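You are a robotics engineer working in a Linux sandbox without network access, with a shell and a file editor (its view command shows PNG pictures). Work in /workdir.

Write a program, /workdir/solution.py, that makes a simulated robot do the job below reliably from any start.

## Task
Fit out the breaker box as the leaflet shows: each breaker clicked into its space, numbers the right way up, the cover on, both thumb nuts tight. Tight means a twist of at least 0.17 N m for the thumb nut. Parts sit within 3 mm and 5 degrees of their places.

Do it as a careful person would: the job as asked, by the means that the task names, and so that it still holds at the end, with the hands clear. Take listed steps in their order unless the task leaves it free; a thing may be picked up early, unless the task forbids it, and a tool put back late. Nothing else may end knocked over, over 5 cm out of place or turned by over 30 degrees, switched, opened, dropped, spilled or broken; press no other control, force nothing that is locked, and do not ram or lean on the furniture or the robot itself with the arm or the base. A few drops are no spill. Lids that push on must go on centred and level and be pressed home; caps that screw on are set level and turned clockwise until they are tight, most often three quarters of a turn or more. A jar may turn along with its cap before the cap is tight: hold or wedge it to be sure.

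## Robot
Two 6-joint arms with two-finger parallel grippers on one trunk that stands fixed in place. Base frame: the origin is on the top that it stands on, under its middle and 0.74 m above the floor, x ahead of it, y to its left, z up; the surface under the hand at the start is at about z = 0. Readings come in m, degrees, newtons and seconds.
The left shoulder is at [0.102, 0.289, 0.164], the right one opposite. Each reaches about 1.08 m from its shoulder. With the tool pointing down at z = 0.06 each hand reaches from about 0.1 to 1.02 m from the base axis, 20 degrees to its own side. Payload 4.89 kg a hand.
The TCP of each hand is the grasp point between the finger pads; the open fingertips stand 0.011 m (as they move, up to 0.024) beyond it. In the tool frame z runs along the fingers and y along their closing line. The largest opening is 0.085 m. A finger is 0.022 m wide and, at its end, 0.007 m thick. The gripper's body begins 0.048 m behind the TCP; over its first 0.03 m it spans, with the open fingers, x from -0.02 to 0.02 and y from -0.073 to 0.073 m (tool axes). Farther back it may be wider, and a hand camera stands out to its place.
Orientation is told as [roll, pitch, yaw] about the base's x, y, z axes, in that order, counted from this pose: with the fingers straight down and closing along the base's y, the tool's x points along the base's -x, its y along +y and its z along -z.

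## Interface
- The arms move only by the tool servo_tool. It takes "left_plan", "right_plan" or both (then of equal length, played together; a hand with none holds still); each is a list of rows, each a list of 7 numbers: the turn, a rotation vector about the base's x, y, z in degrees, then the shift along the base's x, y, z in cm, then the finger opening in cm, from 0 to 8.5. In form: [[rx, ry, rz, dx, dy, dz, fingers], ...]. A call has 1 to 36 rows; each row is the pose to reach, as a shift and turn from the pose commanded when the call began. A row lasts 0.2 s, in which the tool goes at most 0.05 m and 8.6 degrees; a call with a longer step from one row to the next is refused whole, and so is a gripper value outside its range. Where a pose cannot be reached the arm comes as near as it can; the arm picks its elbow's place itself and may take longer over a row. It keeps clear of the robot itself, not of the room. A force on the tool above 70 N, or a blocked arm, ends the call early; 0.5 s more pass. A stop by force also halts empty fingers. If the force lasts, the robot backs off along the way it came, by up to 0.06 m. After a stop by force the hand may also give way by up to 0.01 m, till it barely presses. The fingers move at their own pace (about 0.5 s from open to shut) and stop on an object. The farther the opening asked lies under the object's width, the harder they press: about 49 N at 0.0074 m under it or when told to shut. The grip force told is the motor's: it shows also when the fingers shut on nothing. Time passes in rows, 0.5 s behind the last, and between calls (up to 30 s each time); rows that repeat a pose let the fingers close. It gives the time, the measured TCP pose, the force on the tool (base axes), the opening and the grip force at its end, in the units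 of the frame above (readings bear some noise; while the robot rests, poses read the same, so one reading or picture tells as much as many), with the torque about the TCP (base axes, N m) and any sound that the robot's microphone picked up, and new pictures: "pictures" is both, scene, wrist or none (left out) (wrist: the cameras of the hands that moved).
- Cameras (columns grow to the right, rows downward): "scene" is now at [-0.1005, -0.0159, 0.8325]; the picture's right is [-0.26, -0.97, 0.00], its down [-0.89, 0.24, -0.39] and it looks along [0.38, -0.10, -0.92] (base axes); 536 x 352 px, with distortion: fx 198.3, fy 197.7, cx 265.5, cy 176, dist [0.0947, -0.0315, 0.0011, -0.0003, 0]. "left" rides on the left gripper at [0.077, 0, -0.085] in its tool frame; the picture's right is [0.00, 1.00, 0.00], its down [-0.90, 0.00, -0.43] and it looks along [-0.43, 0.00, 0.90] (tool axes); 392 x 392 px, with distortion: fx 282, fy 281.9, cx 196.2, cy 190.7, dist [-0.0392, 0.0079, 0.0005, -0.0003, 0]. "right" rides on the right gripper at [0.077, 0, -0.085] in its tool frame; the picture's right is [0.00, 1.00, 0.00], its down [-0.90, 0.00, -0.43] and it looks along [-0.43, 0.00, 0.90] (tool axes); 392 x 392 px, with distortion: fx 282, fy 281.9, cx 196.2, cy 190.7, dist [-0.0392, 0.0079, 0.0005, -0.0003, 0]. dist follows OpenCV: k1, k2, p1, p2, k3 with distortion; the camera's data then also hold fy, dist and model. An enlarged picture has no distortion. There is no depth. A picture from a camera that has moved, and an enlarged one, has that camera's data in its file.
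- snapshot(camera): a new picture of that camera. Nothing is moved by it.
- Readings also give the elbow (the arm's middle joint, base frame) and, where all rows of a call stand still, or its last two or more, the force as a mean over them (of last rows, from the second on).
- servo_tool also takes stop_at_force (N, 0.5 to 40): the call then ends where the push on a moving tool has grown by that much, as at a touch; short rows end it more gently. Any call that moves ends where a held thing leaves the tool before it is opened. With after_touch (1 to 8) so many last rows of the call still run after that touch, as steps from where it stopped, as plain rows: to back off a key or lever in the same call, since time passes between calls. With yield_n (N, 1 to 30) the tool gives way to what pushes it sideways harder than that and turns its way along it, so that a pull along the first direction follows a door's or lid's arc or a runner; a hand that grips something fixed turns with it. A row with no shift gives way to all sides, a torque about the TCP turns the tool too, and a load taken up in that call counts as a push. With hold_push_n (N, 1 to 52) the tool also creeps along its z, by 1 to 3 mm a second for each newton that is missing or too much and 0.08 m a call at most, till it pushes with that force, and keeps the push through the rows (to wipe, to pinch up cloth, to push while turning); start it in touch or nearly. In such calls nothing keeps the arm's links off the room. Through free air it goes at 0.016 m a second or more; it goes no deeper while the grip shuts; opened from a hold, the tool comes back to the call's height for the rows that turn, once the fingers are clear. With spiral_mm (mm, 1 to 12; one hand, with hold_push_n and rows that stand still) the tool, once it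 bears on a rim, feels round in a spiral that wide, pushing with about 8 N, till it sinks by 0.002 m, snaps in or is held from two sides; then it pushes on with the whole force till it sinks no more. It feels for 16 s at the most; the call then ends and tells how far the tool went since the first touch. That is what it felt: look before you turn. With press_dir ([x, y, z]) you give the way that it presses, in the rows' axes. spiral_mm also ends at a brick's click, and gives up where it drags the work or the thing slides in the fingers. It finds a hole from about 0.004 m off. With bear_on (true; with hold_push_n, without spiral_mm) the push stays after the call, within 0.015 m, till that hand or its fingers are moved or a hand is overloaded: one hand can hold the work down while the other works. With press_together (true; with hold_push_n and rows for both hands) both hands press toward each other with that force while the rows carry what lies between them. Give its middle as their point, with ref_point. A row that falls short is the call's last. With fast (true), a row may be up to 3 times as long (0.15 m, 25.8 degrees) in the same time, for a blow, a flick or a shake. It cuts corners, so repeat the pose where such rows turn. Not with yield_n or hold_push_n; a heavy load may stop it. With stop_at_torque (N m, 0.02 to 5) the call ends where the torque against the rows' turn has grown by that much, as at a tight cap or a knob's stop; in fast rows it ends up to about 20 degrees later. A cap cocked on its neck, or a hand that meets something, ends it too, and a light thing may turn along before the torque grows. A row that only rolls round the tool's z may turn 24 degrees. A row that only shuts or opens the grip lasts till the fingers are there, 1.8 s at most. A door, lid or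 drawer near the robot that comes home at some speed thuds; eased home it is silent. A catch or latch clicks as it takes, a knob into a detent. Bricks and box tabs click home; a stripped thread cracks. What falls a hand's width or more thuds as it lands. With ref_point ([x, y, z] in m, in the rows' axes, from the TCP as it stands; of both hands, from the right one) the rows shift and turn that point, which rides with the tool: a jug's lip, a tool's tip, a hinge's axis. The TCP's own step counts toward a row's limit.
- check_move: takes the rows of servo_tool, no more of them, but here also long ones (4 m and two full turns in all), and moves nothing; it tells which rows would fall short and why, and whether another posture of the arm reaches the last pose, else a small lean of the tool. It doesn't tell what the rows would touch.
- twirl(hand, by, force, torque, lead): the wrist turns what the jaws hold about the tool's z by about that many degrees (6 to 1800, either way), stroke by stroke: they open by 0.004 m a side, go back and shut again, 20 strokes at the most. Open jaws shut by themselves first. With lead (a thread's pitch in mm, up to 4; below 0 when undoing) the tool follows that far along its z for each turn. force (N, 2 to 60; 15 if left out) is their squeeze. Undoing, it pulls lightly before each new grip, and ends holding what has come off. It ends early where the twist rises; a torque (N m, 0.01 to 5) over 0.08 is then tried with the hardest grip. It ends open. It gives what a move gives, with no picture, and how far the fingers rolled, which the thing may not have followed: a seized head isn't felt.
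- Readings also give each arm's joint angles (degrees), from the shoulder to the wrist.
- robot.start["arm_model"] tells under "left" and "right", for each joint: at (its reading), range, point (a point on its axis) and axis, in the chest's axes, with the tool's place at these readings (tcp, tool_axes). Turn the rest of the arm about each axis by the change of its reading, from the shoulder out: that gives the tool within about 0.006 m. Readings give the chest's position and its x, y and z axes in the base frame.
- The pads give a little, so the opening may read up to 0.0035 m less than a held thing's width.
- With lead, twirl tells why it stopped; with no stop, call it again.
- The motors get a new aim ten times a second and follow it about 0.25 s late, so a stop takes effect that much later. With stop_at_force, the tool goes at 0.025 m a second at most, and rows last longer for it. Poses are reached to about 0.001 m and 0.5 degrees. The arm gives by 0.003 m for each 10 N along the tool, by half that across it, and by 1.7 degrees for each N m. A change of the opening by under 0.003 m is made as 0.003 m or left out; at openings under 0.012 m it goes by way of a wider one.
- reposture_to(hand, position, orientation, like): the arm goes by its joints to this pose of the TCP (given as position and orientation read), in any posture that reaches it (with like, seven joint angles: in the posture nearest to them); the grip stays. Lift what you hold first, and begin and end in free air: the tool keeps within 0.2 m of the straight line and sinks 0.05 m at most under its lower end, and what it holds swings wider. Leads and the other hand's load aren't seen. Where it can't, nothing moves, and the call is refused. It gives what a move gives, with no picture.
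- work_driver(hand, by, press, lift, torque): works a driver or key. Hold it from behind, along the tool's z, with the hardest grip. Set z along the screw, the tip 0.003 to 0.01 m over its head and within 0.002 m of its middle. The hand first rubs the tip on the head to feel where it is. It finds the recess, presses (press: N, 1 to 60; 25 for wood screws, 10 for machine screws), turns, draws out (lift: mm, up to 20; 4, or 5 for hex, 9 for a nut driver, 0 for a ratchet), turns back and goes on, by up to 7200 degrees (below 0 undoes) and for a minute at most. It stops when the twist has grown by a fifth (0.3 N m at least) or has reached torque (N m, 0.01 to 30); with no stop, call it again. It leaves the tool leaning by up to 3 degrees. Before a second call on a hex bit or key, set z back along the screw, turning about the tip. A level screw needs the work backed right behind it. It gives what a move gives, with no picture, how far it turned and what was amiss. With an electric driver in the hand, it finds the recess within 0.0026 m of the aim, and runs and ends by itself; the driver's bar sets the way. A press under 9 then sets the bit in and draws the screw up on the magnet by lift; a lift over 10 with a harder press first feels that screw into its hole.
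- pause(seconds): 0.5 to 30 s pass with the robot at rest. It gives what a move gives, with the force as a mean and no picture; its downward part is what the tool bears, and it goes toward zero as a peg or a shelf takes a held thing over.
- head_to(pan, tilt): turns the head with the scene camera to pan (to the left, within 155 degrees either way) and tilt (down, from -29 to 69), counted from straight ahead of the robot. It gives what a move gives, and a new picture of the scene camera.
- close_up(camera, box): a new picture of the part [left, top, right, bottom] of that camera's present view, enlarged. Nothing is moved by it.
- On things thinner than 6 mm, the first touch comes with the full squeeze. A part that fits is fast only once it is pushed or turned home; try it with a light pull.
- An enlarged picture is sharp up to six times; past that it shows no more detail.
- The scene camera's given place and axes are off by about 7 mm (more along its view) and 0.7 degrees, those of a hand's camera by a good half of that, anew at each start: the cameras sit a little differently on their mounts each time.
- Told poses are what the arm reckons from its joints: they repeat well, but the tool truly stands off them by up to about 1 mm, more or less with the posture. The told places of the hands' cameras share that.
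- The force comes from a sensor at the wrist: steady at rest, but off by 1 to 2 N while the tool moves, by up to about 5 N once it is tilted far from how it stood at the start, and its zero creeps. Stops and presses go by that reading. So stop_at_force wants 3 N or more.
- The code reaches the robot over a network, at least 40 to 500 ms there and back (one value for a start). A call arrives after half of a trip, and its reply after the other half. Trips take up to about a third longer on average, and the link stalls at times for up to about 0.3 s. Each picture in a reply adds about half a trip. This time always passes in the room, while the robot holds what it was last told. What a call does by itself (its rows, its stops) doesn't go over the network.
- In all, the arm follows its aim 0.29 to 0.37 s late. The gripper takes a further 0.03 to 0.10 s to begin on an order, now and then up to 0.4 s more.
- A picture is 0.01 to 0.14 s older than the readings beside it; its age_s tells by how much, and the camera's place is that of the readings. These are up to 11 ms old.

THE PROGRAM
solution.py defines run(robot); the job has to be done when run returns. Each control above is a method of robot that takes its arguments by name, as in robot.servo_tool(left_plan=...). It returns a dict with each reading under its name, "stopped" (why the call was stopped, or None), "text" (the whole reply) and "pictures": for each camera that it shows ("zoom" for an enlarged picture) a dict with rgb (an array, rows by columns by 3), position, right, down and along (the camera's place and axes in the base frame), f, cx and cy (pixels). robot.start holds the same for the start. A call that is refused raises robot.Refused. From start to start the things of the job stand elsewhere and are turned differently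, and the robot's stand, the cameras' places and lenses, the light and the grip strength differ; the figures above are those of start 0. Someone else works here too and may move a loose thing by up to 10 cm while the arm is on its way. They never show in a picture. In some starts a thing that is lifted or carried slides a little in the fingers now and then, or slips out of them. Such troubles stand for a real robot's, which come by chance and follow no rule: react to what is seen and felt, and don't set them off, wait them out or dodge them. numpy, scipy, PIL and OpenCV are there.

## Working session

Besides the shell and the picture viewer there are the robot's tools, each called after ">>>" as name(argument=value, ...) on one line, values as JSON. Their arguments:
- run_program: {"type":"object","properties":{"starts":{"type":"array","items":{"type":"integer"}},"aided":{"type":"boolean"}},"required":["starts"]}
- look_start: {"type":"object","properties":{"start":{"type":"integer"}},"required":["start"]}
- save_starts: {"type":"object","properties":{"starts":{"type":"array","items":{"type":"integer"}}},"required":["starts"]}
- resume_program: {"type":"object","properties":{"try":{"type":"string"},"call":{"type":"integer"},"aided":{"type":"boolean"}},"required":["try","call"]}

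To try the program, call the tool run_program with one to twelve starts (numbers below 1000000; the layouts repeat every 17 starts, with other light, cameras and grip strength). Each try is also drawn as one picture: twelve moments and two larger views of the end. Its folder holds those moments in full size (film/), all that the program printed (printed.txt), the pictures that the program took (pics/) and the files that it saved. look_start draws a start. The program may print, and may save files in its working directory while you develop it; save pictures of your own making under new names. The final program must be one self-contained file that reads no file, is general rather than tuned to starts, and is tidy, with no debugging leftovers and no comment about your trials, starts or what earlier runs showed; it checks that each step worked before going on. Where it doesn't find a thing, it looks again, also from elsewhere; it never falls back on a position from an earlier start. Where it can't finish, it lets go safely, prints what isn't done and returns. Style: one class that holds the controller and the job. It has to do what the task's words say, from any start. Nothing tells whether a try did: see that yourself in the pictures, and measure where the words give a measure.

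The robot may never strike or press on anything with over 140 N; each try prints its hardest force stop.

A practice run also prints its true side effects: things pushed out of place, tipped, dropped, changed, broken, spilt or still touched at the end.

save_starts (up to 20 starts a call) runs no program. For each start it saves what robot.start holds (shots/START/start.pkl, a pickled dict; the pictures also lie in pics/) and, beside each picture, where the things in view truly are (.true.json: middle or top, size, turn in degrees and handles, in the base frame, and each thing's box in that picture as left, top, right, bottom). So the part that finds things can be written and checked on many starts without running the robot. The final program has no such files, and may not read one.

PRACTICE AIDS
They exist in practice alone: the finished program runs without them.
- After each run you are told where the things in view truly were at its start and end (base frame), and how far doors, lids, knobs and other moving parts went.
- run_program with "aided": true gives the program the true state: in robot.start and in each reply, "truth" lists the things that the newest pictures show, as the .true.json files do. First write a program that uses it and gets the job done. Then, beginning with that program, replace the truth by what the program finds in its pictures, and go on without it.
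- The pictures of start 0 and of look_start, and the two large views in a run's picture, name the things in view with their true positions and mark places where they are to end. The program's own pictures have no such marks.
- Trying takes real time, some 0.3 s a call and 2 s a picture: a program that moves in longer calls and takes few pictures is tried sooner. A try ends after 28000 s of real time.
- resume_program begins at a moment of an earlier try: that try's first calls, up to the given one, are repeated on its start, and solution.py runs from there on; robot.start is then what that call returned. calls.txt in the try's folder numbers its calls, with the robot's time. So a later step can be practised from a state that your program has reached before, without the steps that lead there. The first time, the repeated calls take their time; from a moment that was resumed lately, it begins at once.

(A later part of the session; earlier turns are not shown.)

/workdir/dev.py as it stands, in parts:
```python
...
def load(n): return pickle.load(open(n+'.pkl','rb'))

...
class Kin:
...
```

```bash
cd /workdir; cat tmp/meas.py; ls runs/007_start0 runs/007_start0/pics | head -80; cat mont.py
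```

```text
import sys; sys.path.insert(0,'/workdir')
from dev import *
import glob
from scipy.optimize import least_squares
from scipy.ndimage import map_coordinates, gaussian_filter
np.set_printoptions(precision=3,suppress=True,linewidth=200)
CAMR=Rot.from_matrix(np.array([[0,-0.9027,-0.4302],[1,0,0],[0,-0.4302,0.9027]])).as_matrix()
def cam(p,m,mode='tool'):
    if mode=='tool':
        t,R=p['tool']; c=t+R@CAMP; Rc=R@CAMR
    else:
        c=p['position']; Rc=np.stack([p['right'],p['down'],p['along']],1)
    q=dict(p); q['position']=c+Rc@(m[:3]/1000); Rc=Rc@rotv(np.radians(m[3:6])); q['right'],q['down'],q['along']=Rc.T
    return q
def rect(x0,x1,y0,y1,z): 
    c=[(x0,y0,z),(x1,y0,z),(x1,y1,z),(x0,y1,z)]; return [(c[i],c[(i+1)%4]) for i in range(4)]
def hidden(eye,X,boxes,eps=0.6):
    h=np.zeros(len(X),bool); d=eye-X; d/=np.linalg.norm(d,axis=1,keepdims=True)
    for lo,hi in boxes:
        a=(np.array(lo)+eps*0.5-X)/(d+1e-12); b=(np.array(hi)-eps*0.5-X)/(d+1e-12)
        t0=np.minimum(a,b).max(1); t1=np.maximum(a,b).min(1); h|=(t1>np.maximum(t0,0))
    return h
FING=[((-13,38,-60),(13,80,13)),((-13,-80,-60),(13,-38,13))]
def search(p,uv,n,L,minG=4):
    if 'f32' not in p: p['f32']=gaussian_filter(p['rgb'].astype(np.float32),(0.6,0.6,0))
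    s=np.arange(-L-1,L+1.01,0.5); t=np.stack([-n[:,1],n[:,0]],1)
    pts=uv[:,None,None]+s[None,:,None,None]*n[:,None,None]+np.array([-2,-1,0,1,2])[None,None,:,None]*t[:,None,None]
    v=np.stack([map_coordinates(p['f32'][...,c],[pts[...,1],pts[...,0]],order=3,mode='nearest') for c in range(3)],-1).mean(2)
    g=np.linalg.norm(v[:,2:]-v[:,:-2],axis=2); ss=s[1:-1]
    pk=(g[:,1:-1]>=g[:,:-2])&(g[:,1:-1]>g[:,2:]); sc=np.where(pk,g[:,1:-1],0)*np.exp(-0.5*(ss[1:-1]/(0.7*L))**2); i=sc.argmax(1)+1; k=np.arange(len(uv))
    a,b,c=g[k,i-1],g[k,i],g[k,i+1]; o=ss[i]+0.5*0.5*(a-c)/(a-2*b+c-1e-9)
    return uv+o[:,None]*n,(sc.max(1)>minG)
def fit(P,model,G,free,poses,m,Ls,mode='tool',fixm=False,posefree=(0,1,2,3,4,5),ns=8,verbose=True):
    """P: list of (pic, object index); poses: list of 6-vectors (mm, deg rotvec)"""
    poses=np.array(poses,float); m=np.array(m,float); pf=list(posefree)
    def unpack(x):
        g=dict(G); g.update(zip(free,x[:len(free)])); k=len(free); ps=poses.copy(); ps[:,pf]=x[k:k+len(ps)*len(pf)].reshape(len(ps),-1)
        return g,ps,(m if fixm else x[-6:])
    x=np.r_[[G[k] for k in free],poses[:,pf].ravel(),[] if fixm else m]
    for L in Ls:
        g,ps,mm=unpack(x); cor=[]
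        for p,o in P:
            segs,boxes=model(g,o); segs=np.array(segs,float); R=rotv(np.radians(ps[o,3:])); q=cam(p,mm,mode)
            cnt=np.maximum(2,np.minimum(30,(np.linalg.norm(segs[:,1]-segs[:,0],axis=1)/3).astype(int)))
            si=np.repeat(np.arange(len(segs)),cnt); tt=np.concatenate([np.linspace(0.2,0.8,c) if c<8 else np.linspace(0.08,0.92,c) for c in cnt])
            X=segs[si,0]+tt[:,None]*(segs[si,1]-segs[si,0]); W=(X@R.T+ps[o,:3])/1000
            D=(segs[si,1]-segs[si,0]); D/=np.linalg.norm(D,axis=1,keepdims=True)
            uv=proj(q,W); e=proj(q,W+D@R.T*1e-4)-uv; e/=np.linalg.norm(e,axis=1,keepdims=True); n=np.stack([e[:,1],-e[:,0]],1)
            t,Rt=p['tool']
            ok=(uv.min(1)>6)&(uv.max(1)<385)&~hidden((q['position']*1000-ps[o,:3])@R,X,boxes)&~hidden((q['position']-t)@Rt*1000,(W-t)@Rt*1000,FING)
            if ok.sum()==0: cor.append(None); continue
            f,good=search(p,uv[ok],n[ok],L); cor.append((si[ok][good],tt[ok][good],f[good],n[ok][good]))
        def res(x,split=False):
            g,ps,mm=unpack(x); out=[]; cache={}
            for (p,o),c in zip(P,cor):
                if c is None: out.append(np.zeros(0)); continue
                if o not in cache: cache[o]=np.array(model(g,o)[0],float)
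                segs=cache[o]; si,tt,f,n=c
                X=segs[si,0]+tt[:,None]*(segs[si,1]-segs[si,0]); W=(X@rotv(np.radians(ps[o,3:])).T+ps[o,:3])/1000
                out.append(((proj(cam(p,mm,mode),W)-f)*n).sum(1))
            return out if split else np.concatenate(out)
        x=least_squares(res,x,loss='cauchy',f_scale=max(0.5,L/5),max_nfev=12).x
        r=res(x)
        if verbose: print('L',L,'n',len(r),'mad',np.median(abs(r)).round(3))
    g,ps,mm=unpack(x)
    return g,ps,mm
def draw(p,model,g,o,pose,m,mode='tool',sc=2):
    im=cv2.resize(p['rgb'][:,:,::-1],None,fx=sc,fy=sc,interpolation=cv2.INTER_CUBIC); im=(255*(im/255.)**0.7).astype(np.uint8)
    segs,boxes=model(g,o); R=rotv(np.radians(pose[3:])); q=cam(p,m,mode)
    for a,b in np.array(segs,float):
        X=a+np.linspace(0,1,max(3,int(np.linalg.norm(b-a)/1.2)))[:,None]*(b-a); X=X[~hidden((q['position']*1000-pose[:3])@R,X,boxes)]
        if len(X):
            for u in proj(q,(X@R.T+pose[:3])/1000):
                if abs(u).max()<2000: cv2.circle(im,tuple(np.round(((u+.5)*sc-.5)*8).astype(int)),5,(0,255,0),-1,cv2.LINE_AA,3)
    return im
def tomo(P,pose,m,axis,rng,ua,ub,res,mode='tool',sc=1):
    # axis: index averaged along; ua,ub=(axis,lo,hi)
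    R=rotv(np.radians(pose[3:])); A=np.arange(ua[1],ua[2],res); B=np.arange(ub[2],ub[1],-res); out=np.zeros((len(B),len(A))); cnt=out+1e-3
    for p in P:
        q=cam(p,m,mode); acc=np.zeros((len(B),len(A),3)); w=np.zeros((len(B),len(A)))
        for t in rng:
            X=np.zeros((len(B),len(A),3)); X[...,axis]=t; X[...,ua[0]]=A[None]; X[...,ub[0]]=B[:,None]
            uv=proj(q,(X.reshape(-1,3)@R.T+pose[:3])/1000).reshape(len(B),len(A),2).astype(np.float32)
            ok=(uv.min(2)>1)&(uv.max(2)<390)
            acc+=cv2.remap(np.sqrt(p['rgb'].astype(np.float32)),uv[...,0],uv[...,1],cv2.INTER_CUBIC)*ok[...,None]; w+=ok
        if w.min()<2: continue
        acc/=w[...,None]; g=np.sqrt((np.gradient(acc,axis=0)**2+np.gradient(acc,axis=1)**2).sum(2))/res
        out+=np.minimum(g,1.5)**1.5; cnt+=1
    out/=cnt; im=cv2.applyColorMap(np.clip(out/np.percentile(out,99.9)*255,0,255).astype(np.uint8),cv2.COLORMAP_INFERNO)
    for a in range(int(np.ceil(ua[1]/2)*2),int(ua[2]),2):
        x=int((a-ua[1])/res); im[::4,x]=(120,120,120); 
        if a%4==0: cv2.putText(im,str(a),(x,12),0,0.4,(255,255,255))
    for b in range(int(np.ceil(ub[1]/2)*2),int(ub[2]),2):
        y=min(int((ub[2]-b)/res),len(B)-1); im[y,::4]=(120,120,120); cv2.putText(im,str(b),(0,y),0,0.4,(255,255,255))
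    return im
runs/007_start0:
c0.pkl
c0.png
c1.pkl
c1.png
c2.pkl
c2.png
c3.pkl
c3.png
c4.pkl
c4.png
calls.txt
done.pkl
done.png
film
film.png
held0.pkl
held0.png
held1.pkl
held1.png
held1z.pkl
held1z.png
hover.pkl
hover.png
in.pkl
in.png
low.pkl
low.png
pics
pre.pkl
pre.png
printed.txt
solution.py

runs/007_start0/pics:
000_left.json
000_left.png
000_right.json
000_right.png
000_scene.json
000_scene.png
005_left.json
005_left.png
008_left.json
008_left.png
011_left.json
011_left.png
012_zoom.json
012_zoom.png
014_left.json
014_left.png
016_left.json
016_left.png
036_left.json
036_left.png
043_left.json
043_left.png
047_right.json
047_right.png
050_right.json
050_right.png
058_right.json
058_right.png
061_right.json
061_right.png
062_zoom.json
062_zoom.png
import sys,cv2,numpy as np
# mont.py out cols scale files...
out,cols,sc=sys.argv[1],int(sys.argv[2]),float(sys.argv[3])
ims=[]
for f in sys.argv[4:]:
    im=cv2.imread(f)
    if im is None: continue
    im=cv2.resize(im,None,fx=sc,fy=sc,interpolation=cv2.INTER_CUBIC if sc>1 else cv2.INTER_AREA)
    cv2.putText(im,'/'.join(f.split('/')[-3:])[:-4].replace('runs/','').replace('/pics',''),(3,14),0,0.45,(0,255,255),1); ims.append(im)
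h=max(i.shape[0] for i in ims);w=max(i.shape[1] for i in ims)
ims=[cv2.copyMakeBorder(i,0,h-i.shape[0],0,w-i.shape[1],0) for i in ims]
while len(ims)%cols: ims.append(ims[0]*0)
cv2.imwrite(out,np.vstack([np.hstack(ims[i:i+cols]) for i in range(0,len(ims),cols)]))
```

```bash
cd /workdir; python mont.py tmp/m.png 4 1.0 runs/007_start0/{pre,held0,held1,held1z,hover,low,in,done,c0,c1,c2,c4}.png; python mont.py tmp/m2.png 3 1.0 $(for i in 0 1 2 3 4 5 6 7 8; do ls shots/$i/pics/*scene.png; done); ls shots/0 shots/0/pics; cat shots/0/pics/000_scene.true.json
```

```text
shots/0:
pics
start.pkl

shots/0/pics:
000_left.json
000_left.png
000_left.true.json
000_right.json
000_right.png
000_right.true.json
000_scene.json
000_scene.png
000_scene.true.json
{"time_s": 0.0, "things": [{"name": "breaker box", "centre": [0.256, -0.09, 0.034], "size": [0.25, 0.17, 0.067], "yaw": -87.0, "tilt": 0, "foot_top_z": [0.0, 0.067], "box": [229, 146, 296, 200]}, {"name": "slotted steel cover", "centre": [0.298, -0.455, 0.036], "size": [0.25, 0.17, 0.026], "yaw": -95.0, "tilt": 0, "foot_top_z": [0.023, 0.049], "box": [304, 127, 365, 167]}, {"name": "ground-fault breaker", "centre": [0.156, 0.144, 0.044], "size": [0.025, 0.076, 0.069], "yaw": -93.0, "tilt": 0, "foot_top_z": [0.009, 0.078], "box": [208, 196, 219, 218]}, {"name": "single breaker", "centre": [0.343, 0.349, 0.017], "size": [0.025, 0.076, 0.069], "yaw": 55.0, "tilt": 96, "foot_top_z": [-0.002, 0.036], "box": [152, 170, 170, 190]}, {"name": "double breaker", "centre": [0.156, 0.287, 0.034], "size": [0.05, 0.076, 0.069], "yaw": 166.0, "tilt": 90, "foot_top_z": [0.009, 0.059], "box": [177, 203, 188, 221]}, {"name": "ground-fault breaker", "centre": [0.285, 0.269, 0.021], "size": [0.025, 0.076, 0.069], "yaw": 39.0, "tilt": 90, "foot_top_z":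 [0.009, 0.034], "box": [169, 179, 190, 196]}, {"name": "single breaker", "centre": [0.341, 0.132, 0.018], "size": [0.025, 0.076, 0.069], "yaw": -3.0, "tilt": 93, "foot_top_z": [-0.001, 0.037], "box": [199, 161, 218, 179]}, {"name": "single breaker", "centre": [0.132, 0.212, 0.021], "size": [0.025, 0.076, 0.069], "yaw": 140.0, "tilt": 90, "foot_top_z": [0.009, 0.034], "box": [187, 208, 209, 227]}, {"name": "ground-fault breaker", "centre": [0.269, 0.189, 0.044], "size": [0.025, 0.076, 0.069], "yaw": -93.0, "tilt": 0, "foot_top_z": [0.009, 0.078], "box": [192, 175, 204, 196]}, {"name": "thumb nut", "centre": [0.122, -0.283, 0.008], "size": [0.025, 0.025, 0.016], "yaw": 161.0, "tilt": 0, "foot_top_z": [0.0, 0.016], "box": [310, 187, 315, 193]}, {"name": "leaflet", "centre": [0.51, -0.1, 0.133], "size": [0.42, 0.193, 0.265], "yaw": -90.0, "tilt": 0, "foot_top_z": [0.0, 0.265], "box": [189, 67, 298, 156]}]}
```

View /workdir/tmp/m.png

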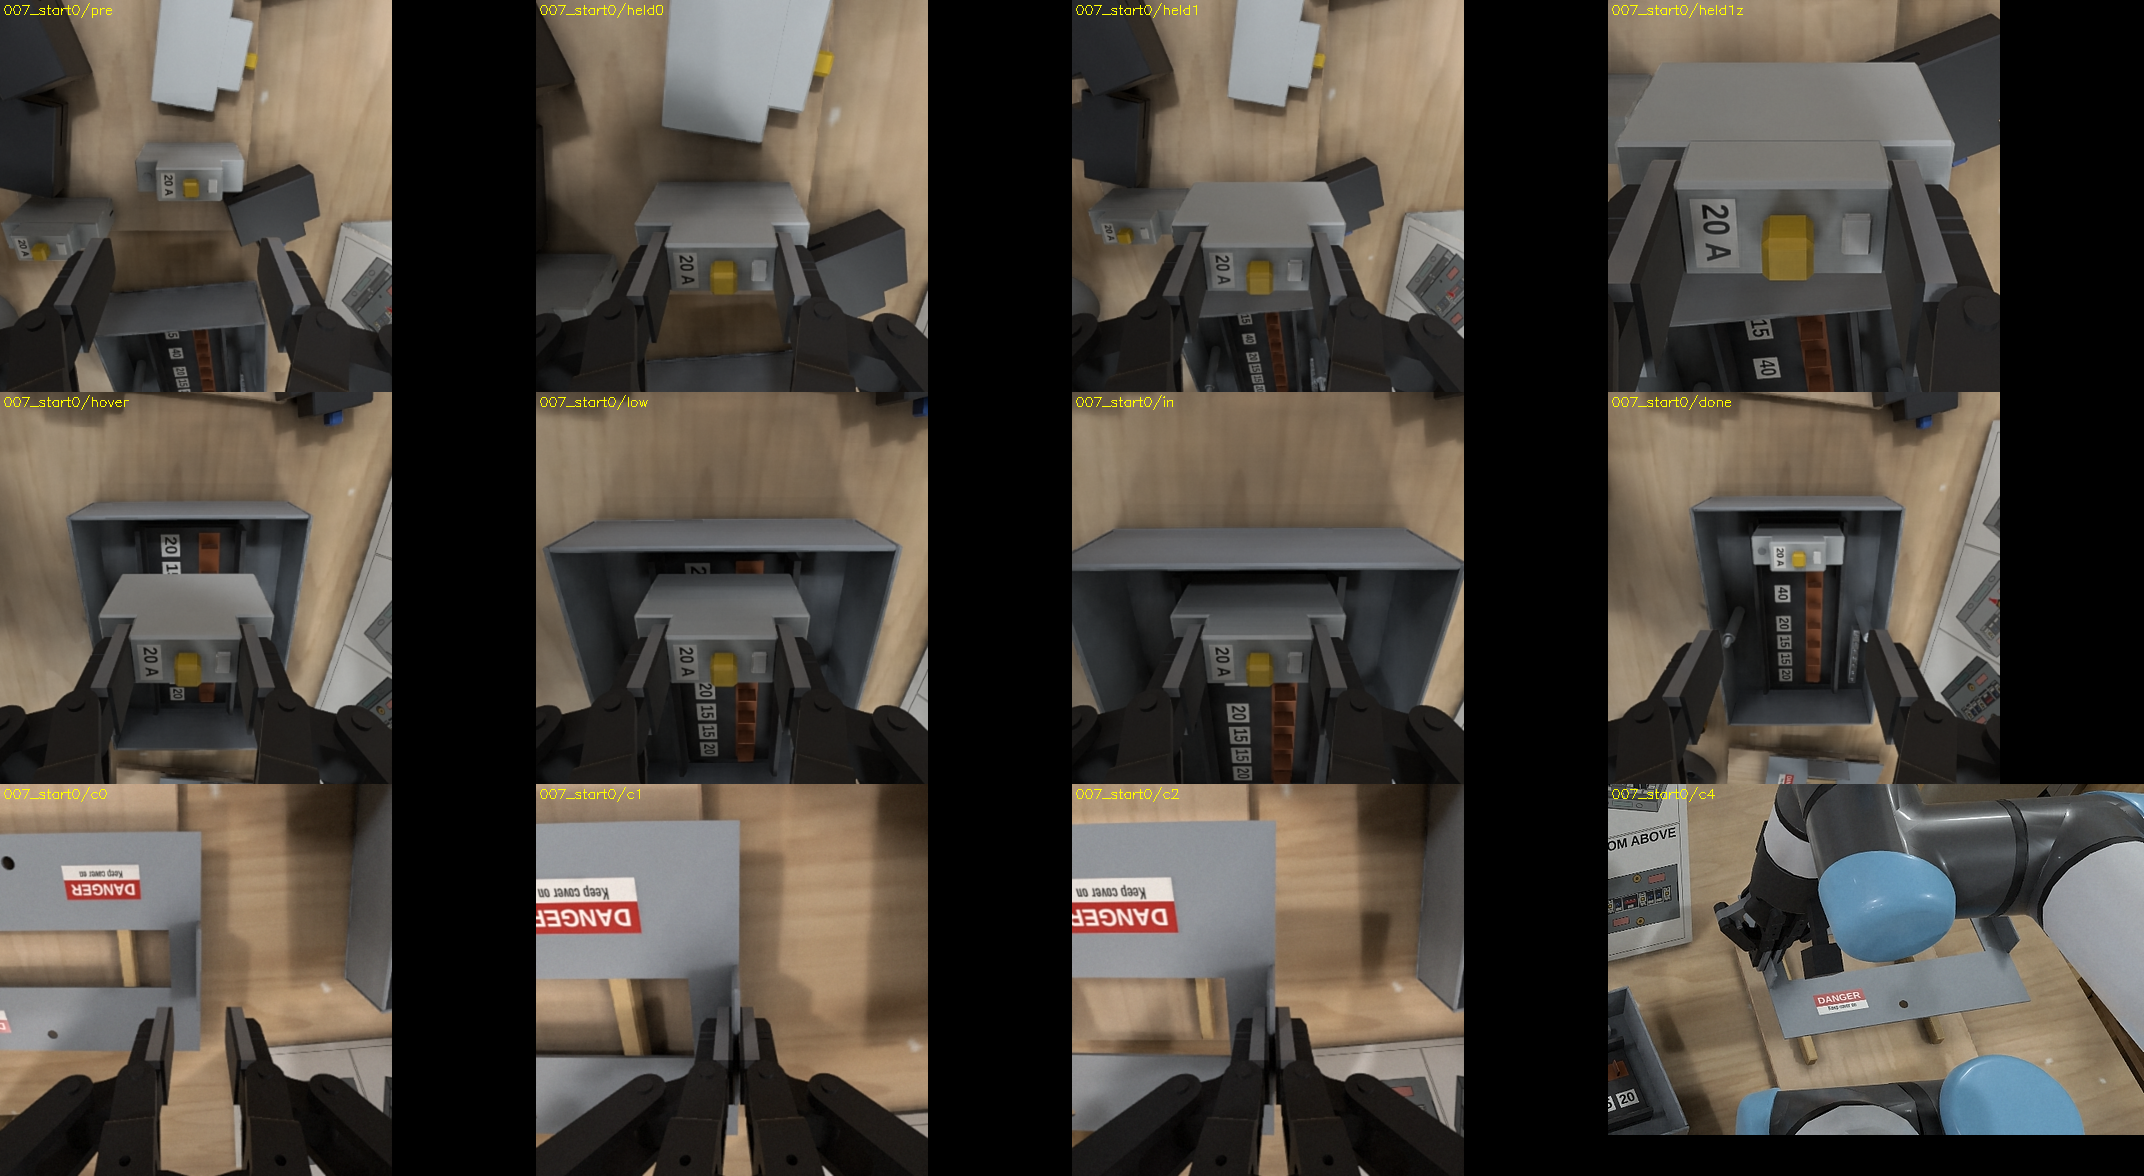

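View /workdir/tmp/m2.png

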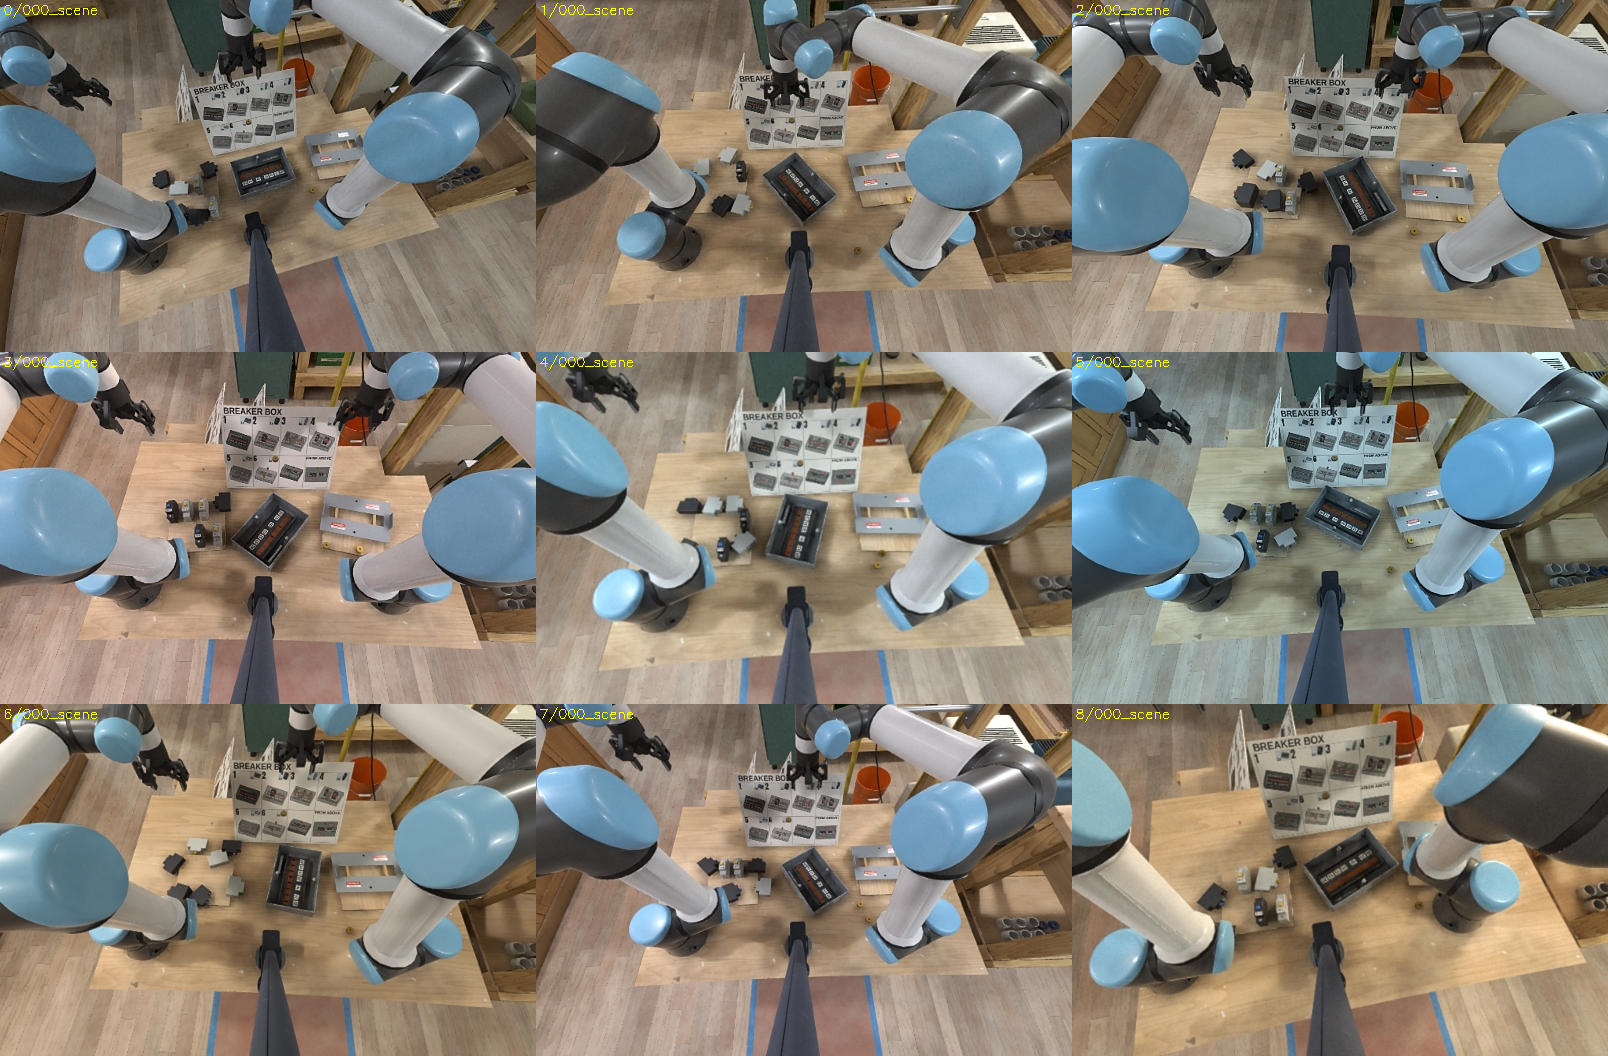

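```bash
cd /workdir; cat > tmp/lay.py <<'E'
import json,glob,pickle,numpy as np
for i in range(17):
    T={}
    for f in glob.glob(f'shots/{i}/pics/*.true.json'):
        for t in json.load(open(f))['things']: T[(t['name'],tuple(t['centre']))]=t
    s=pickle.load(open(f'shots/{i}/start.pkl','rb'))
    print('==',i,s['left_position'],s['right_position'],s['head pan, tilt'],round(s['pictures']['scene']['f']))
    o=[]
    for (n,c),t in sorted(T.items()):
        if 'breaker' in n and 'box' not in n: o.append(f"{n[0]}({c[0]:.2f},{c[1]:.2f})t{t['tilt']}z{int(t['foot_top_z'][1]*1000)}")
        else: o.append(f"{n.split()[-1] if 'board' not in n else n}({c[0]:.2f},{c[1]:.2f})y{t['yaw']:.0f}"+(f"t{t['tilt']}" if t['tilt'] else ''))
    print(' '.join(o))
s=pickle.load(open(f'shots/0/start.pkl','rb'))
print({k:(np.round(v,4).tolist() if k!='names' else v) for k,v in s['arm_model']['left'].items()})
print(s['text'][-900:])
E
python tmp/lay.py; cat runs/007_start0/calls.txt | head -12
```

```text
== 0 [0.5739, 0.444, 0.2529] [0.4665, -0.0893, 0.3514] [-15.0, 66.9] 198
box(0.26,-0.09)y-87 d(0.16,0.29)t90z59 g(0.16,0.14)t0z78 g(0.27,0.19)t0z78 g(0.28,0.27)t90z34 leaflet(0.51,-0.10)y-90 s(0.13,0.21)t90z34 s(0.34,0.13)t93z37 s(0.34,0.35)t96z36 cover(0.30,-0.46)y-95 nut(0.12,-0.28)y161
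== 1 [0.3348, 0.7347, 0.2552] [0.4743, 0.0234, 0.2582] [-2.3, 64.2] 227
b(0.28,0.31)t0z9 box(0.26,-0.01)y38 g(0.20,0.21)t90z34 g(0.37,0.39)t90z34 g(0.43,0.30)t92z35 leaflet(0.56,0.00)y-90 s(0.21,0.29)t90z34 s(0.34,0.22)t0z78 cover(0.33,-0.34)y-85 nut(0.02,-0.20)y52 nut(0.20,-0.42)y146
== 2 [0.4935, 0.3516, 0.2831] [0.5363, -0.1656, 0.2577] [2.6, 61.7] 238
1 1.9 s servo_tool
2 4.2 s servo_tool
3 7.6 s servo_tool
4 7.6 s snapshot
5 9.4 s servo_tool
6 11.1 s servo_tool
7 11.1 s snapshot
8 12.7 s servo_tool
9 12.7 s snapshot
10 12.8 s close_up
11 15.0 s servo_tool
12 15.0 s snapshotTraceback (most recent call last):
  File "/workdir/tmp/lay.py", line 11, in <module>
    else: o.append(f"{n.split()[-1] if 'board' not in n else n}({c[0]:.2f},{c[1]:.2f})y{t['yaw']:.0f}"+(f"t{t['tilt']}" if t['tilt'] else ''))
                                                                                        ~^^^^^^^
KeyError: 'yaw'
```

```bash
cd /workdir; sed -i "s/y{t\['yaw'\]:.0f}\"+(f\"t{t\['tilt'\]}\" if t\['tilt'\] else '')/y{t.get('yaw',0):.0f}\"+(f\"t{t['tilt']}\" if t.get('tilt') else '')/; s/o.append(f\"{n\[0\]}(/o.append(f\"{n[0] if 'board' not in n else 'BOARD'+str(t.get('yaw'))}(/" tmp/lay.py; python tmp/lay.py
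```

```text
== 0 [0.5739, 0.444, 0.2529] [0.4665, -0.0893, 0.3514] [-15.0, 66.9] 198
box(0.26,-0.09)y-87 d(0.16,0.29)t90z59 g(0.16,0.14)t0z78 g(0.27,0.19)t0z78 g(0.28,0.27)t90z34 leaflet(0.51,-0.10)y-90 s(0.13,0.21)t90z34 s(0.34,0.13)t93z37 s(0.34,0.35)t96z36 cover(0.30,-0.46)y-95 nut(0.12,-0.28)y161
== 1 [0.3348, 0.7347, 0.2552] [0.4743, 0.0234, 0.2582] [-2.3, 64.2] 227
BOARD-90.0(0.28,0.31)t0z9 box(0.26,-0.01)y38 g(0.20,0.21)t90z34 g(0.37,0.39)t90z34 g(0.43,0.30)t92z35 leaflet(0.56,0.00)y-90 s(0.21,0.29)t90z34 s(0.34,0.22)t0z78 cover(0.33,-0.34)y-85 nut(0.02,-0.20)y52 nut(0.20,-0.42)y146
== 2 [0.4935, 0.3516, 0.2831] [0.5363, -0.1656, 0.2577] [2.6, 61.7] 238
BOARD-90.0(0.28,0.26)t0z9 box(0.28,-0.06)y-153 cover board(0.31,-0.34)y-92 d(0.26,0.35)t90z59 g(0.23,0.18)t0z78 g(0.34,0.23)t0z78 g(0.36,0.28)t90z34 leaflet(0.55,0.00)y-90 s(0.24,0.26)t90z34 s(0.32,0.14)t83z38 s(0.41,0.40)t90z25 cover(0.34,-0.34)y-92 nut(0.15,-0.25)y6 nut(0.20,-0.41)y160 cord(0.82,-0.44)y0
== 3 [0.4815, 0.3996, 0.2723] [0.5134, -0.2819, 0.2719] [1.3, 65.8] 234
BOARD-84.0(0.29,0.26)t0z9 box(0.26,-0.02)y144 cover board(0.30,-0.34)y-101 g(0.24,0.17)t0z78 g(0.34,0.29)t0z78 g(0.34,0.23)t0z78 leaflet(0.56,-0.05)y-90 s(0.23,0.23)t0z78 s(0.33,0.35)t0z78 s(0.38,0.17)t90z34 cover(0.33,-0.34)y-101 nut(0.20,-0.34)y-32 nut(0.21,-0.23)y149 cord(0.82,-0.44)y0
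== 4 [0.5798, 0.489, 0.309] [0.5548, -0.0898, 0.3187] [-3.0, 64.2] 248
box(0.29,-0.02)y-17 d(0.22,0.35)t90z59 g(0.26,0.18)t90z34 g(0.41,0.29)t88z37 g(0.42,0.21)t90z35 leaflet(0.56,-0.05)y-90 s(0.23,0.24)t0z78 s(0.34,0.17)t0z78 s(0.43,0.39)t95z35 cover(0.35,-0.35)y-94 nut(0.15,-0.28)y57 nut(0.20,-0.30)y21t48
== 5 [0.4551, 0.4552, 0.2858] [0.5552, -0.0791, 0.2953] [-3.0, 65.8] 227
BOARD-96.0(0.27,0.26)t0z9 box(0.31,-0.06)y-122 g(0.22,0.16)t90z34 g(0.32,0.22)t0z78 g(0.33,0.28)t0z78 leaflet(0.56,-0.05)y-90 s(0.22,0.24)t0z78 s(0.34,0.37)t93z38 s(0.34,0.15)t90z34 cover(0.34,-0.38)y-80 nut(0.09,-0.22)y-146 nut(0.20,-0.31)y-129
== 6 [0.4942, 0.3424, 0.259] [0.5571, -0.065, 0.2801] [2.1, 65.1] 238
BOARD-90.0(0.28,0.26)t0z9 box(0.29,-0.08)y-9 d(0.20,0.34)t90z59 g(0.25,0.13)t101z37 g(0.37,0.22)t90z34 g(0.43,0.31)t90z25 leaflet(0.56,-0.05)y-90 s(0.20,0.26)t90z34 s(0.35,0.39)t98z37 s(0.42,0.17)t88z27 cover(0.33,-0.36)y-87 nut(0.11,-0.27)y89
== 7 [0.5748, 0.4714, 0.3139] [0.5597, -0.0473, 0.2473] [-2.0, 66.1] 208
box(0.27,-0.07)y31 g(0.24,0.15)t80z36 g(0.33,0.30)t0z78 g(0.33,0.24)t0z78 leaflet(0.55,0.01)y-90 s(0.22,0.26)t90z34 s(0.35,0.17)t90z34 s(0.35,0.38)t90z34 cover(0.35,-0.38)y-90 nut(0.10,-0.28)y133 nut(0.16,-0.26)y-131
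== 8 [0.6474, 0.2522, 0.3081] [0.4192, -0.6068, 0.3083] [-11.1, 68.4] 270
box(0.25,-0.12)y113 cover board(0.26,-0.42)y-101 g(0.15,0.11)t0z78 g(0.26,0.14)t90z34 g(0.27,0.21)t0z78 leaflet(0.51,-0.10)y-90 s(0.16,0.17)t0z78 s(0.23,0.30)t84z39 s(0.33,0.09)t88z38 cover(0.28,-0.43)y-101 nut(0.09,-0.31)y116 cord(0.77,-0.49)y0
== 9 [0.6, 0.4942, 0.2548] [0.4746, 0.0117, 0.2987] [-8.3, 62.4] 206
BOARD-85.0(0.29,0.28)t0z9 box(0.28,-0.03)y-26 d(0.23,0.34)t90z59 g(0.24,0.20)t0z78 g(0.34,0.32)t0z78 g(0.35,0.26)t0z78 leaflet(0.55,-0.07)y-91 s(0.24,0.26)t0z78 s(0.37,0.37)t90z34 s(0.43,0.25)t99z34 cover(0.33,-0.40)y-93 nut(0.08,-0.29)y-39 nut(0.19,-0.29)y-32
== 10 [0.5523, 0.5275, 0.317] [0.5555, -0.0792, 0.3354] [0.4, 67.1] 249
box(0.29,-0.02)y-162 d(0.20,0.32)t90z59 g(0.24,0.17)t90z34 g(0.34,0.26)t90z34 g(0.42,0.24)t88z27 leaflet(0.56,-0.05)y-90 s(0.23,0.24)t0z78 s(0.33,0.40)t96z36 s(0.39,0.17)t90z34 cover(0.33,-0.28)y-91 nut(0.11,-0.25)y177
== 11 [0.4779, 0.4387, 0.3318] [0.4301, -0.5263, 0.3474] [4.7, 69.2] 202
BOARD-93.0(0.30,0.26)t0z9 box(0.27,-0.02)y-167 cover board(0.31,-0.35)y-103 d(0.22,0.39)t77z64 g(0.24,0.19)t0z78 g(0.36,0.29)t0z78 g(0.42,0.22)t92z37 s(0.24,0.25)t0z78 s(0.37,0.16)t90z34 s(0.41,0.39)t88z36 cover(0.34,-0.36)y-103 nut(0.01,-0.27)y-26
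== 12 [0.5472, 0.516, 0.3501] [0.5133, -0.2818, 0.2722] [-2.8, 68.0] 265
box(0.27,-0.06)y162 cover board(0.29,-0.39)y-83 g(0.24,0.18)t0z78 g(0.34,0.30)t0z78 g(0.34,0.24)t0z78 leaflet(0.54,-0.05)y-90 s(0.23,0.24)t0z78 s(0.29,0.37)t87z43 s(0.33,0.17)t90z34 cover(0.32,-0.39)y-83 nut(0.04,-0.23)y-119 nut(0.15,-0.23)y57 cord(0.82,-0.44)y0
== 13 [0.4979, 0.4759, 0.2906] [0.3867, 0.0334, 0.3473] [4.8, 65.4] 267
BOARD-90.0(0.28,0.26)t0z9 box(0.31,0.04)y5 d(0.24,0.39)t97z63 g(0.23,0.18)t0z78 g(0.34,0.23)t0z78 g(0.42,0.27)t85z36 leaflet(0.56,-0.05)y-90 s(0.23,0.24)t0z78 s(0.34,0.17)t0z78 s(0.40,0.39)t90z36 cover(0.34,-0.29)y-91 nut(0.12,-0.22)y-31 nut(0.22,-0.23)y-8
== 14 [0.2846, 0.7628, 0.3229] [0.3828, 0.0669, 0.3012] [-1.8, 64.4] 223
BOARD-94.0(0.27,0.35)t0z9 box(0.31,0.01)y169 d(0.20,0.42)t90z59 g(0.21,0.27)t0z78 g(0.30,0.32)t90z34 g(0.33,0.37)t0z78 leaflet(0.56,0.05)y-90 s(0.21,0.33)t0z78 s(0.32,0.26)t0z78 s(0.33,0.43)t0z78 cover(0.32,-0.29)y-83 nut(0.02,-0.21)y38 nut(0.11,-0.18)y154
== 15 [0.2872, 0.7616, 0.2777] [0.5136, -0.2815, 0.2724] [8.9, 65.0] 235
box(0.28,0.05)y-77 cover board(0.30,-0.27)y-92 g(0.23,0.27)t0z78 g(0.34,0.31)t0z78 g(0.34,0.37)t0z78 leaflet(0.55,0.05)y-91 s(0.24,0.33)t90z34 s(0.37,0.26)t90z34 s(0.42,0.46)t90z35 cover(0.33,-0.27)y-92 nut(0.15,-0.19)y109 nut(0.21,-0.33)y-120 cord(0.82,-0.34)y0
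== 16 [0.5278, 0.3726, 0.2792] [0.5455, -0.1322, 0.2865] [-8.7, 63.1] 216
BOARD-88.0(0.28,0.24)t0z9 box(0.30,-0.03)y-105 cover board(0.32,-0.37)y-92 d(0.15,0.29)t103z62 g(0.23,0.16)t0z78 g(0.29,0.29)t90z34 g(0.33,0.22)t0z78 leaflet(0.56,-0.05)y-90 s(0.22,0.23)t0z78 s(0.33,0.37)t92z38 s(0.41,0.17)t92z36 cover(0.35,-0.37)y-92 nut(0.15,-0.32)y-102Traceback (most recent call last):
  File "/workdir/tmp/lay.py", line 14, in <module>
    print({k:(np.round(v,4).tolist() if k!='names' else v) for k,v in s['arm_model']['left'].items()})
              ~~~~~~~~^^^^^
    return _wrapfunc(a, 'round', decimals=decimals, out=out)
    return _wrapit(obj, method, *args, **kwds)
    result = getattr(arr, method)(*args, **kwds)
numpy._core._exceptions._UFuncOutputCastingError: Cannot cast ufunc 'multiply' output from dtype('float64') to dtype('bool') with casting rule 'same_kind'
```

```bash
cd /workdir; python - <<'E'
import pickle,numpy as np
from dev import *
s=pickle.load(open('shots/0/start.pkl','rb'))
for h in ('left','right'):
    print(s['arm_model'][h]['range']); K=Kin(s,h); print(K.sg,K.base,K.l1,K.l2,K.off,K.d5,K.d6)
print(s.keys())
a=load('runs/007_start0/held1'); b=load('runs/007_start0/held1z')
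for p in (a,b): print({k:(np.round(v,4) if k not in('model',) else v) for k,v in p.items() if k not in('rgb','truth','tool','q')})
a=load('runs/007_start0/c4'); print({k:(np.round(v,4) if k not in('model',) else v) for k,v in a.items() if k not in('rgb','truth','tool','q')}, a['rgb'].shape)
print({k:v for k,v in s['pictures']['scene'].items() if k!='rgb'})
E
```

```text
[[-170.0, 170.0], [-95.0, 112.0], [0.0, 0.0], [2.0, 164.0], [-66.0, 273.0], [-170.0, 170.0], [-175.0, 175.0]]
-1.0 [0.0601 0.42   0.164 ] 0.42498914853948105 0.3920426722376956 [np.float64(-0.13801539999999995), np.float64(-0.007034939999999961), np.float64(-0.13395711999999996)] 0.09998024 0.24199389999999998
[[-170.0, 170.0], [-95.0, 112.0], [0.0, 0.0], [2.0, 164.0], [-66.0, 273.0], [-170.0, 170.0], [-175.0, 175.0]]
1.0 [ 0.0601 -0.42    0.164 ] 0.42505649693098213 0.3920010712688248 [np.float64(0.13803177999999997), np.float64(0.00702617000000001), np.float64(0.13398957999999997)] 0.10001559000000002 0.24206772
dict_keys(['stopped', 'text', 'time_s', 'left_position', 'left_orientation', 'left_wrist_force', 'left_torque', 'left_opening', 'left_finger_force', 'left_joint angles', 'left_elbow', 'right_position', 'right_orientation', 'right_wrist_force', 'right_torque', 'right_opening', 'right_finger_force', 'right_joint angles', 'right_elbow', 'chest position', 'chest axes', 'head pan, tilt', 'pictures', 'arm_model'])
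{'position': array([0.2703, 0.2657, 0.2655]), 'right': array([ 0.9988, -0.0504,  0.0015]), 'down': array([-0.0463, -0.903 ,  0.4272]), 'along': array([-0.0202, -0.4267, -0.9041]), 'f': np.float64(282.0), 'cx': np.float64(196.2), 'cy': np.float64(190.7), 'fy': np.float64(281.9), 'dist': array([-0.0392,  0.0079,  0.0005, -0.0003,  0.    ]), 'model': 'radial', 'age_s': np.float64(0.03), 'open': np.float64(0.0439)}
{'position': array([0.2703, 0.2657, 0.2655]), 'right': array([ 0.9988, -0.0504,  0.0016]), 'down': array([-0.0464, -0.903 ,  0.4273]), 'along': array([-0.0201, -0.4267, -0.9041]), 'f': np.float64(544.2), 'cx': np.float64(196.1), 'cy': np.float64(79.2), 'age_s': np.float64(0.03), 'open': np.float64(0.0439)}
{'position': array([-0.1005, -0.016 ,  0.8325]), 'right': array([-0.2583, -0.9661,  0.    ]), 'down': array([-0.8885,  0.2376, -0.3925]), 'along': array([ 0.3792, -0.1014, -0.9197]), 'f': np.float64(878.3), 'cx': np.float64(-53.2), 'cy': np.float64(333.1), 'age_s': np.float64(0.037)} (351, 536, 3)
{'position': array([-0.1005, -0.0159,  0.8325]), 'right': array([-0.2583, -0.9661,  0.    ]), 'down': array([-0.8885,  0.2376, -0.3926]), 'along': array([ 0.3793, -0.1014, -0.9197]), 'f': 198.3, 'cx': 265.5, 'cy': 176.0, 'fy': 197.7, 'dist': array([ 0.0947, -0.0315,  0.0011, -0.0003,  0.    ]), 'model': 'radial', 'age_s': 0.036}
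```

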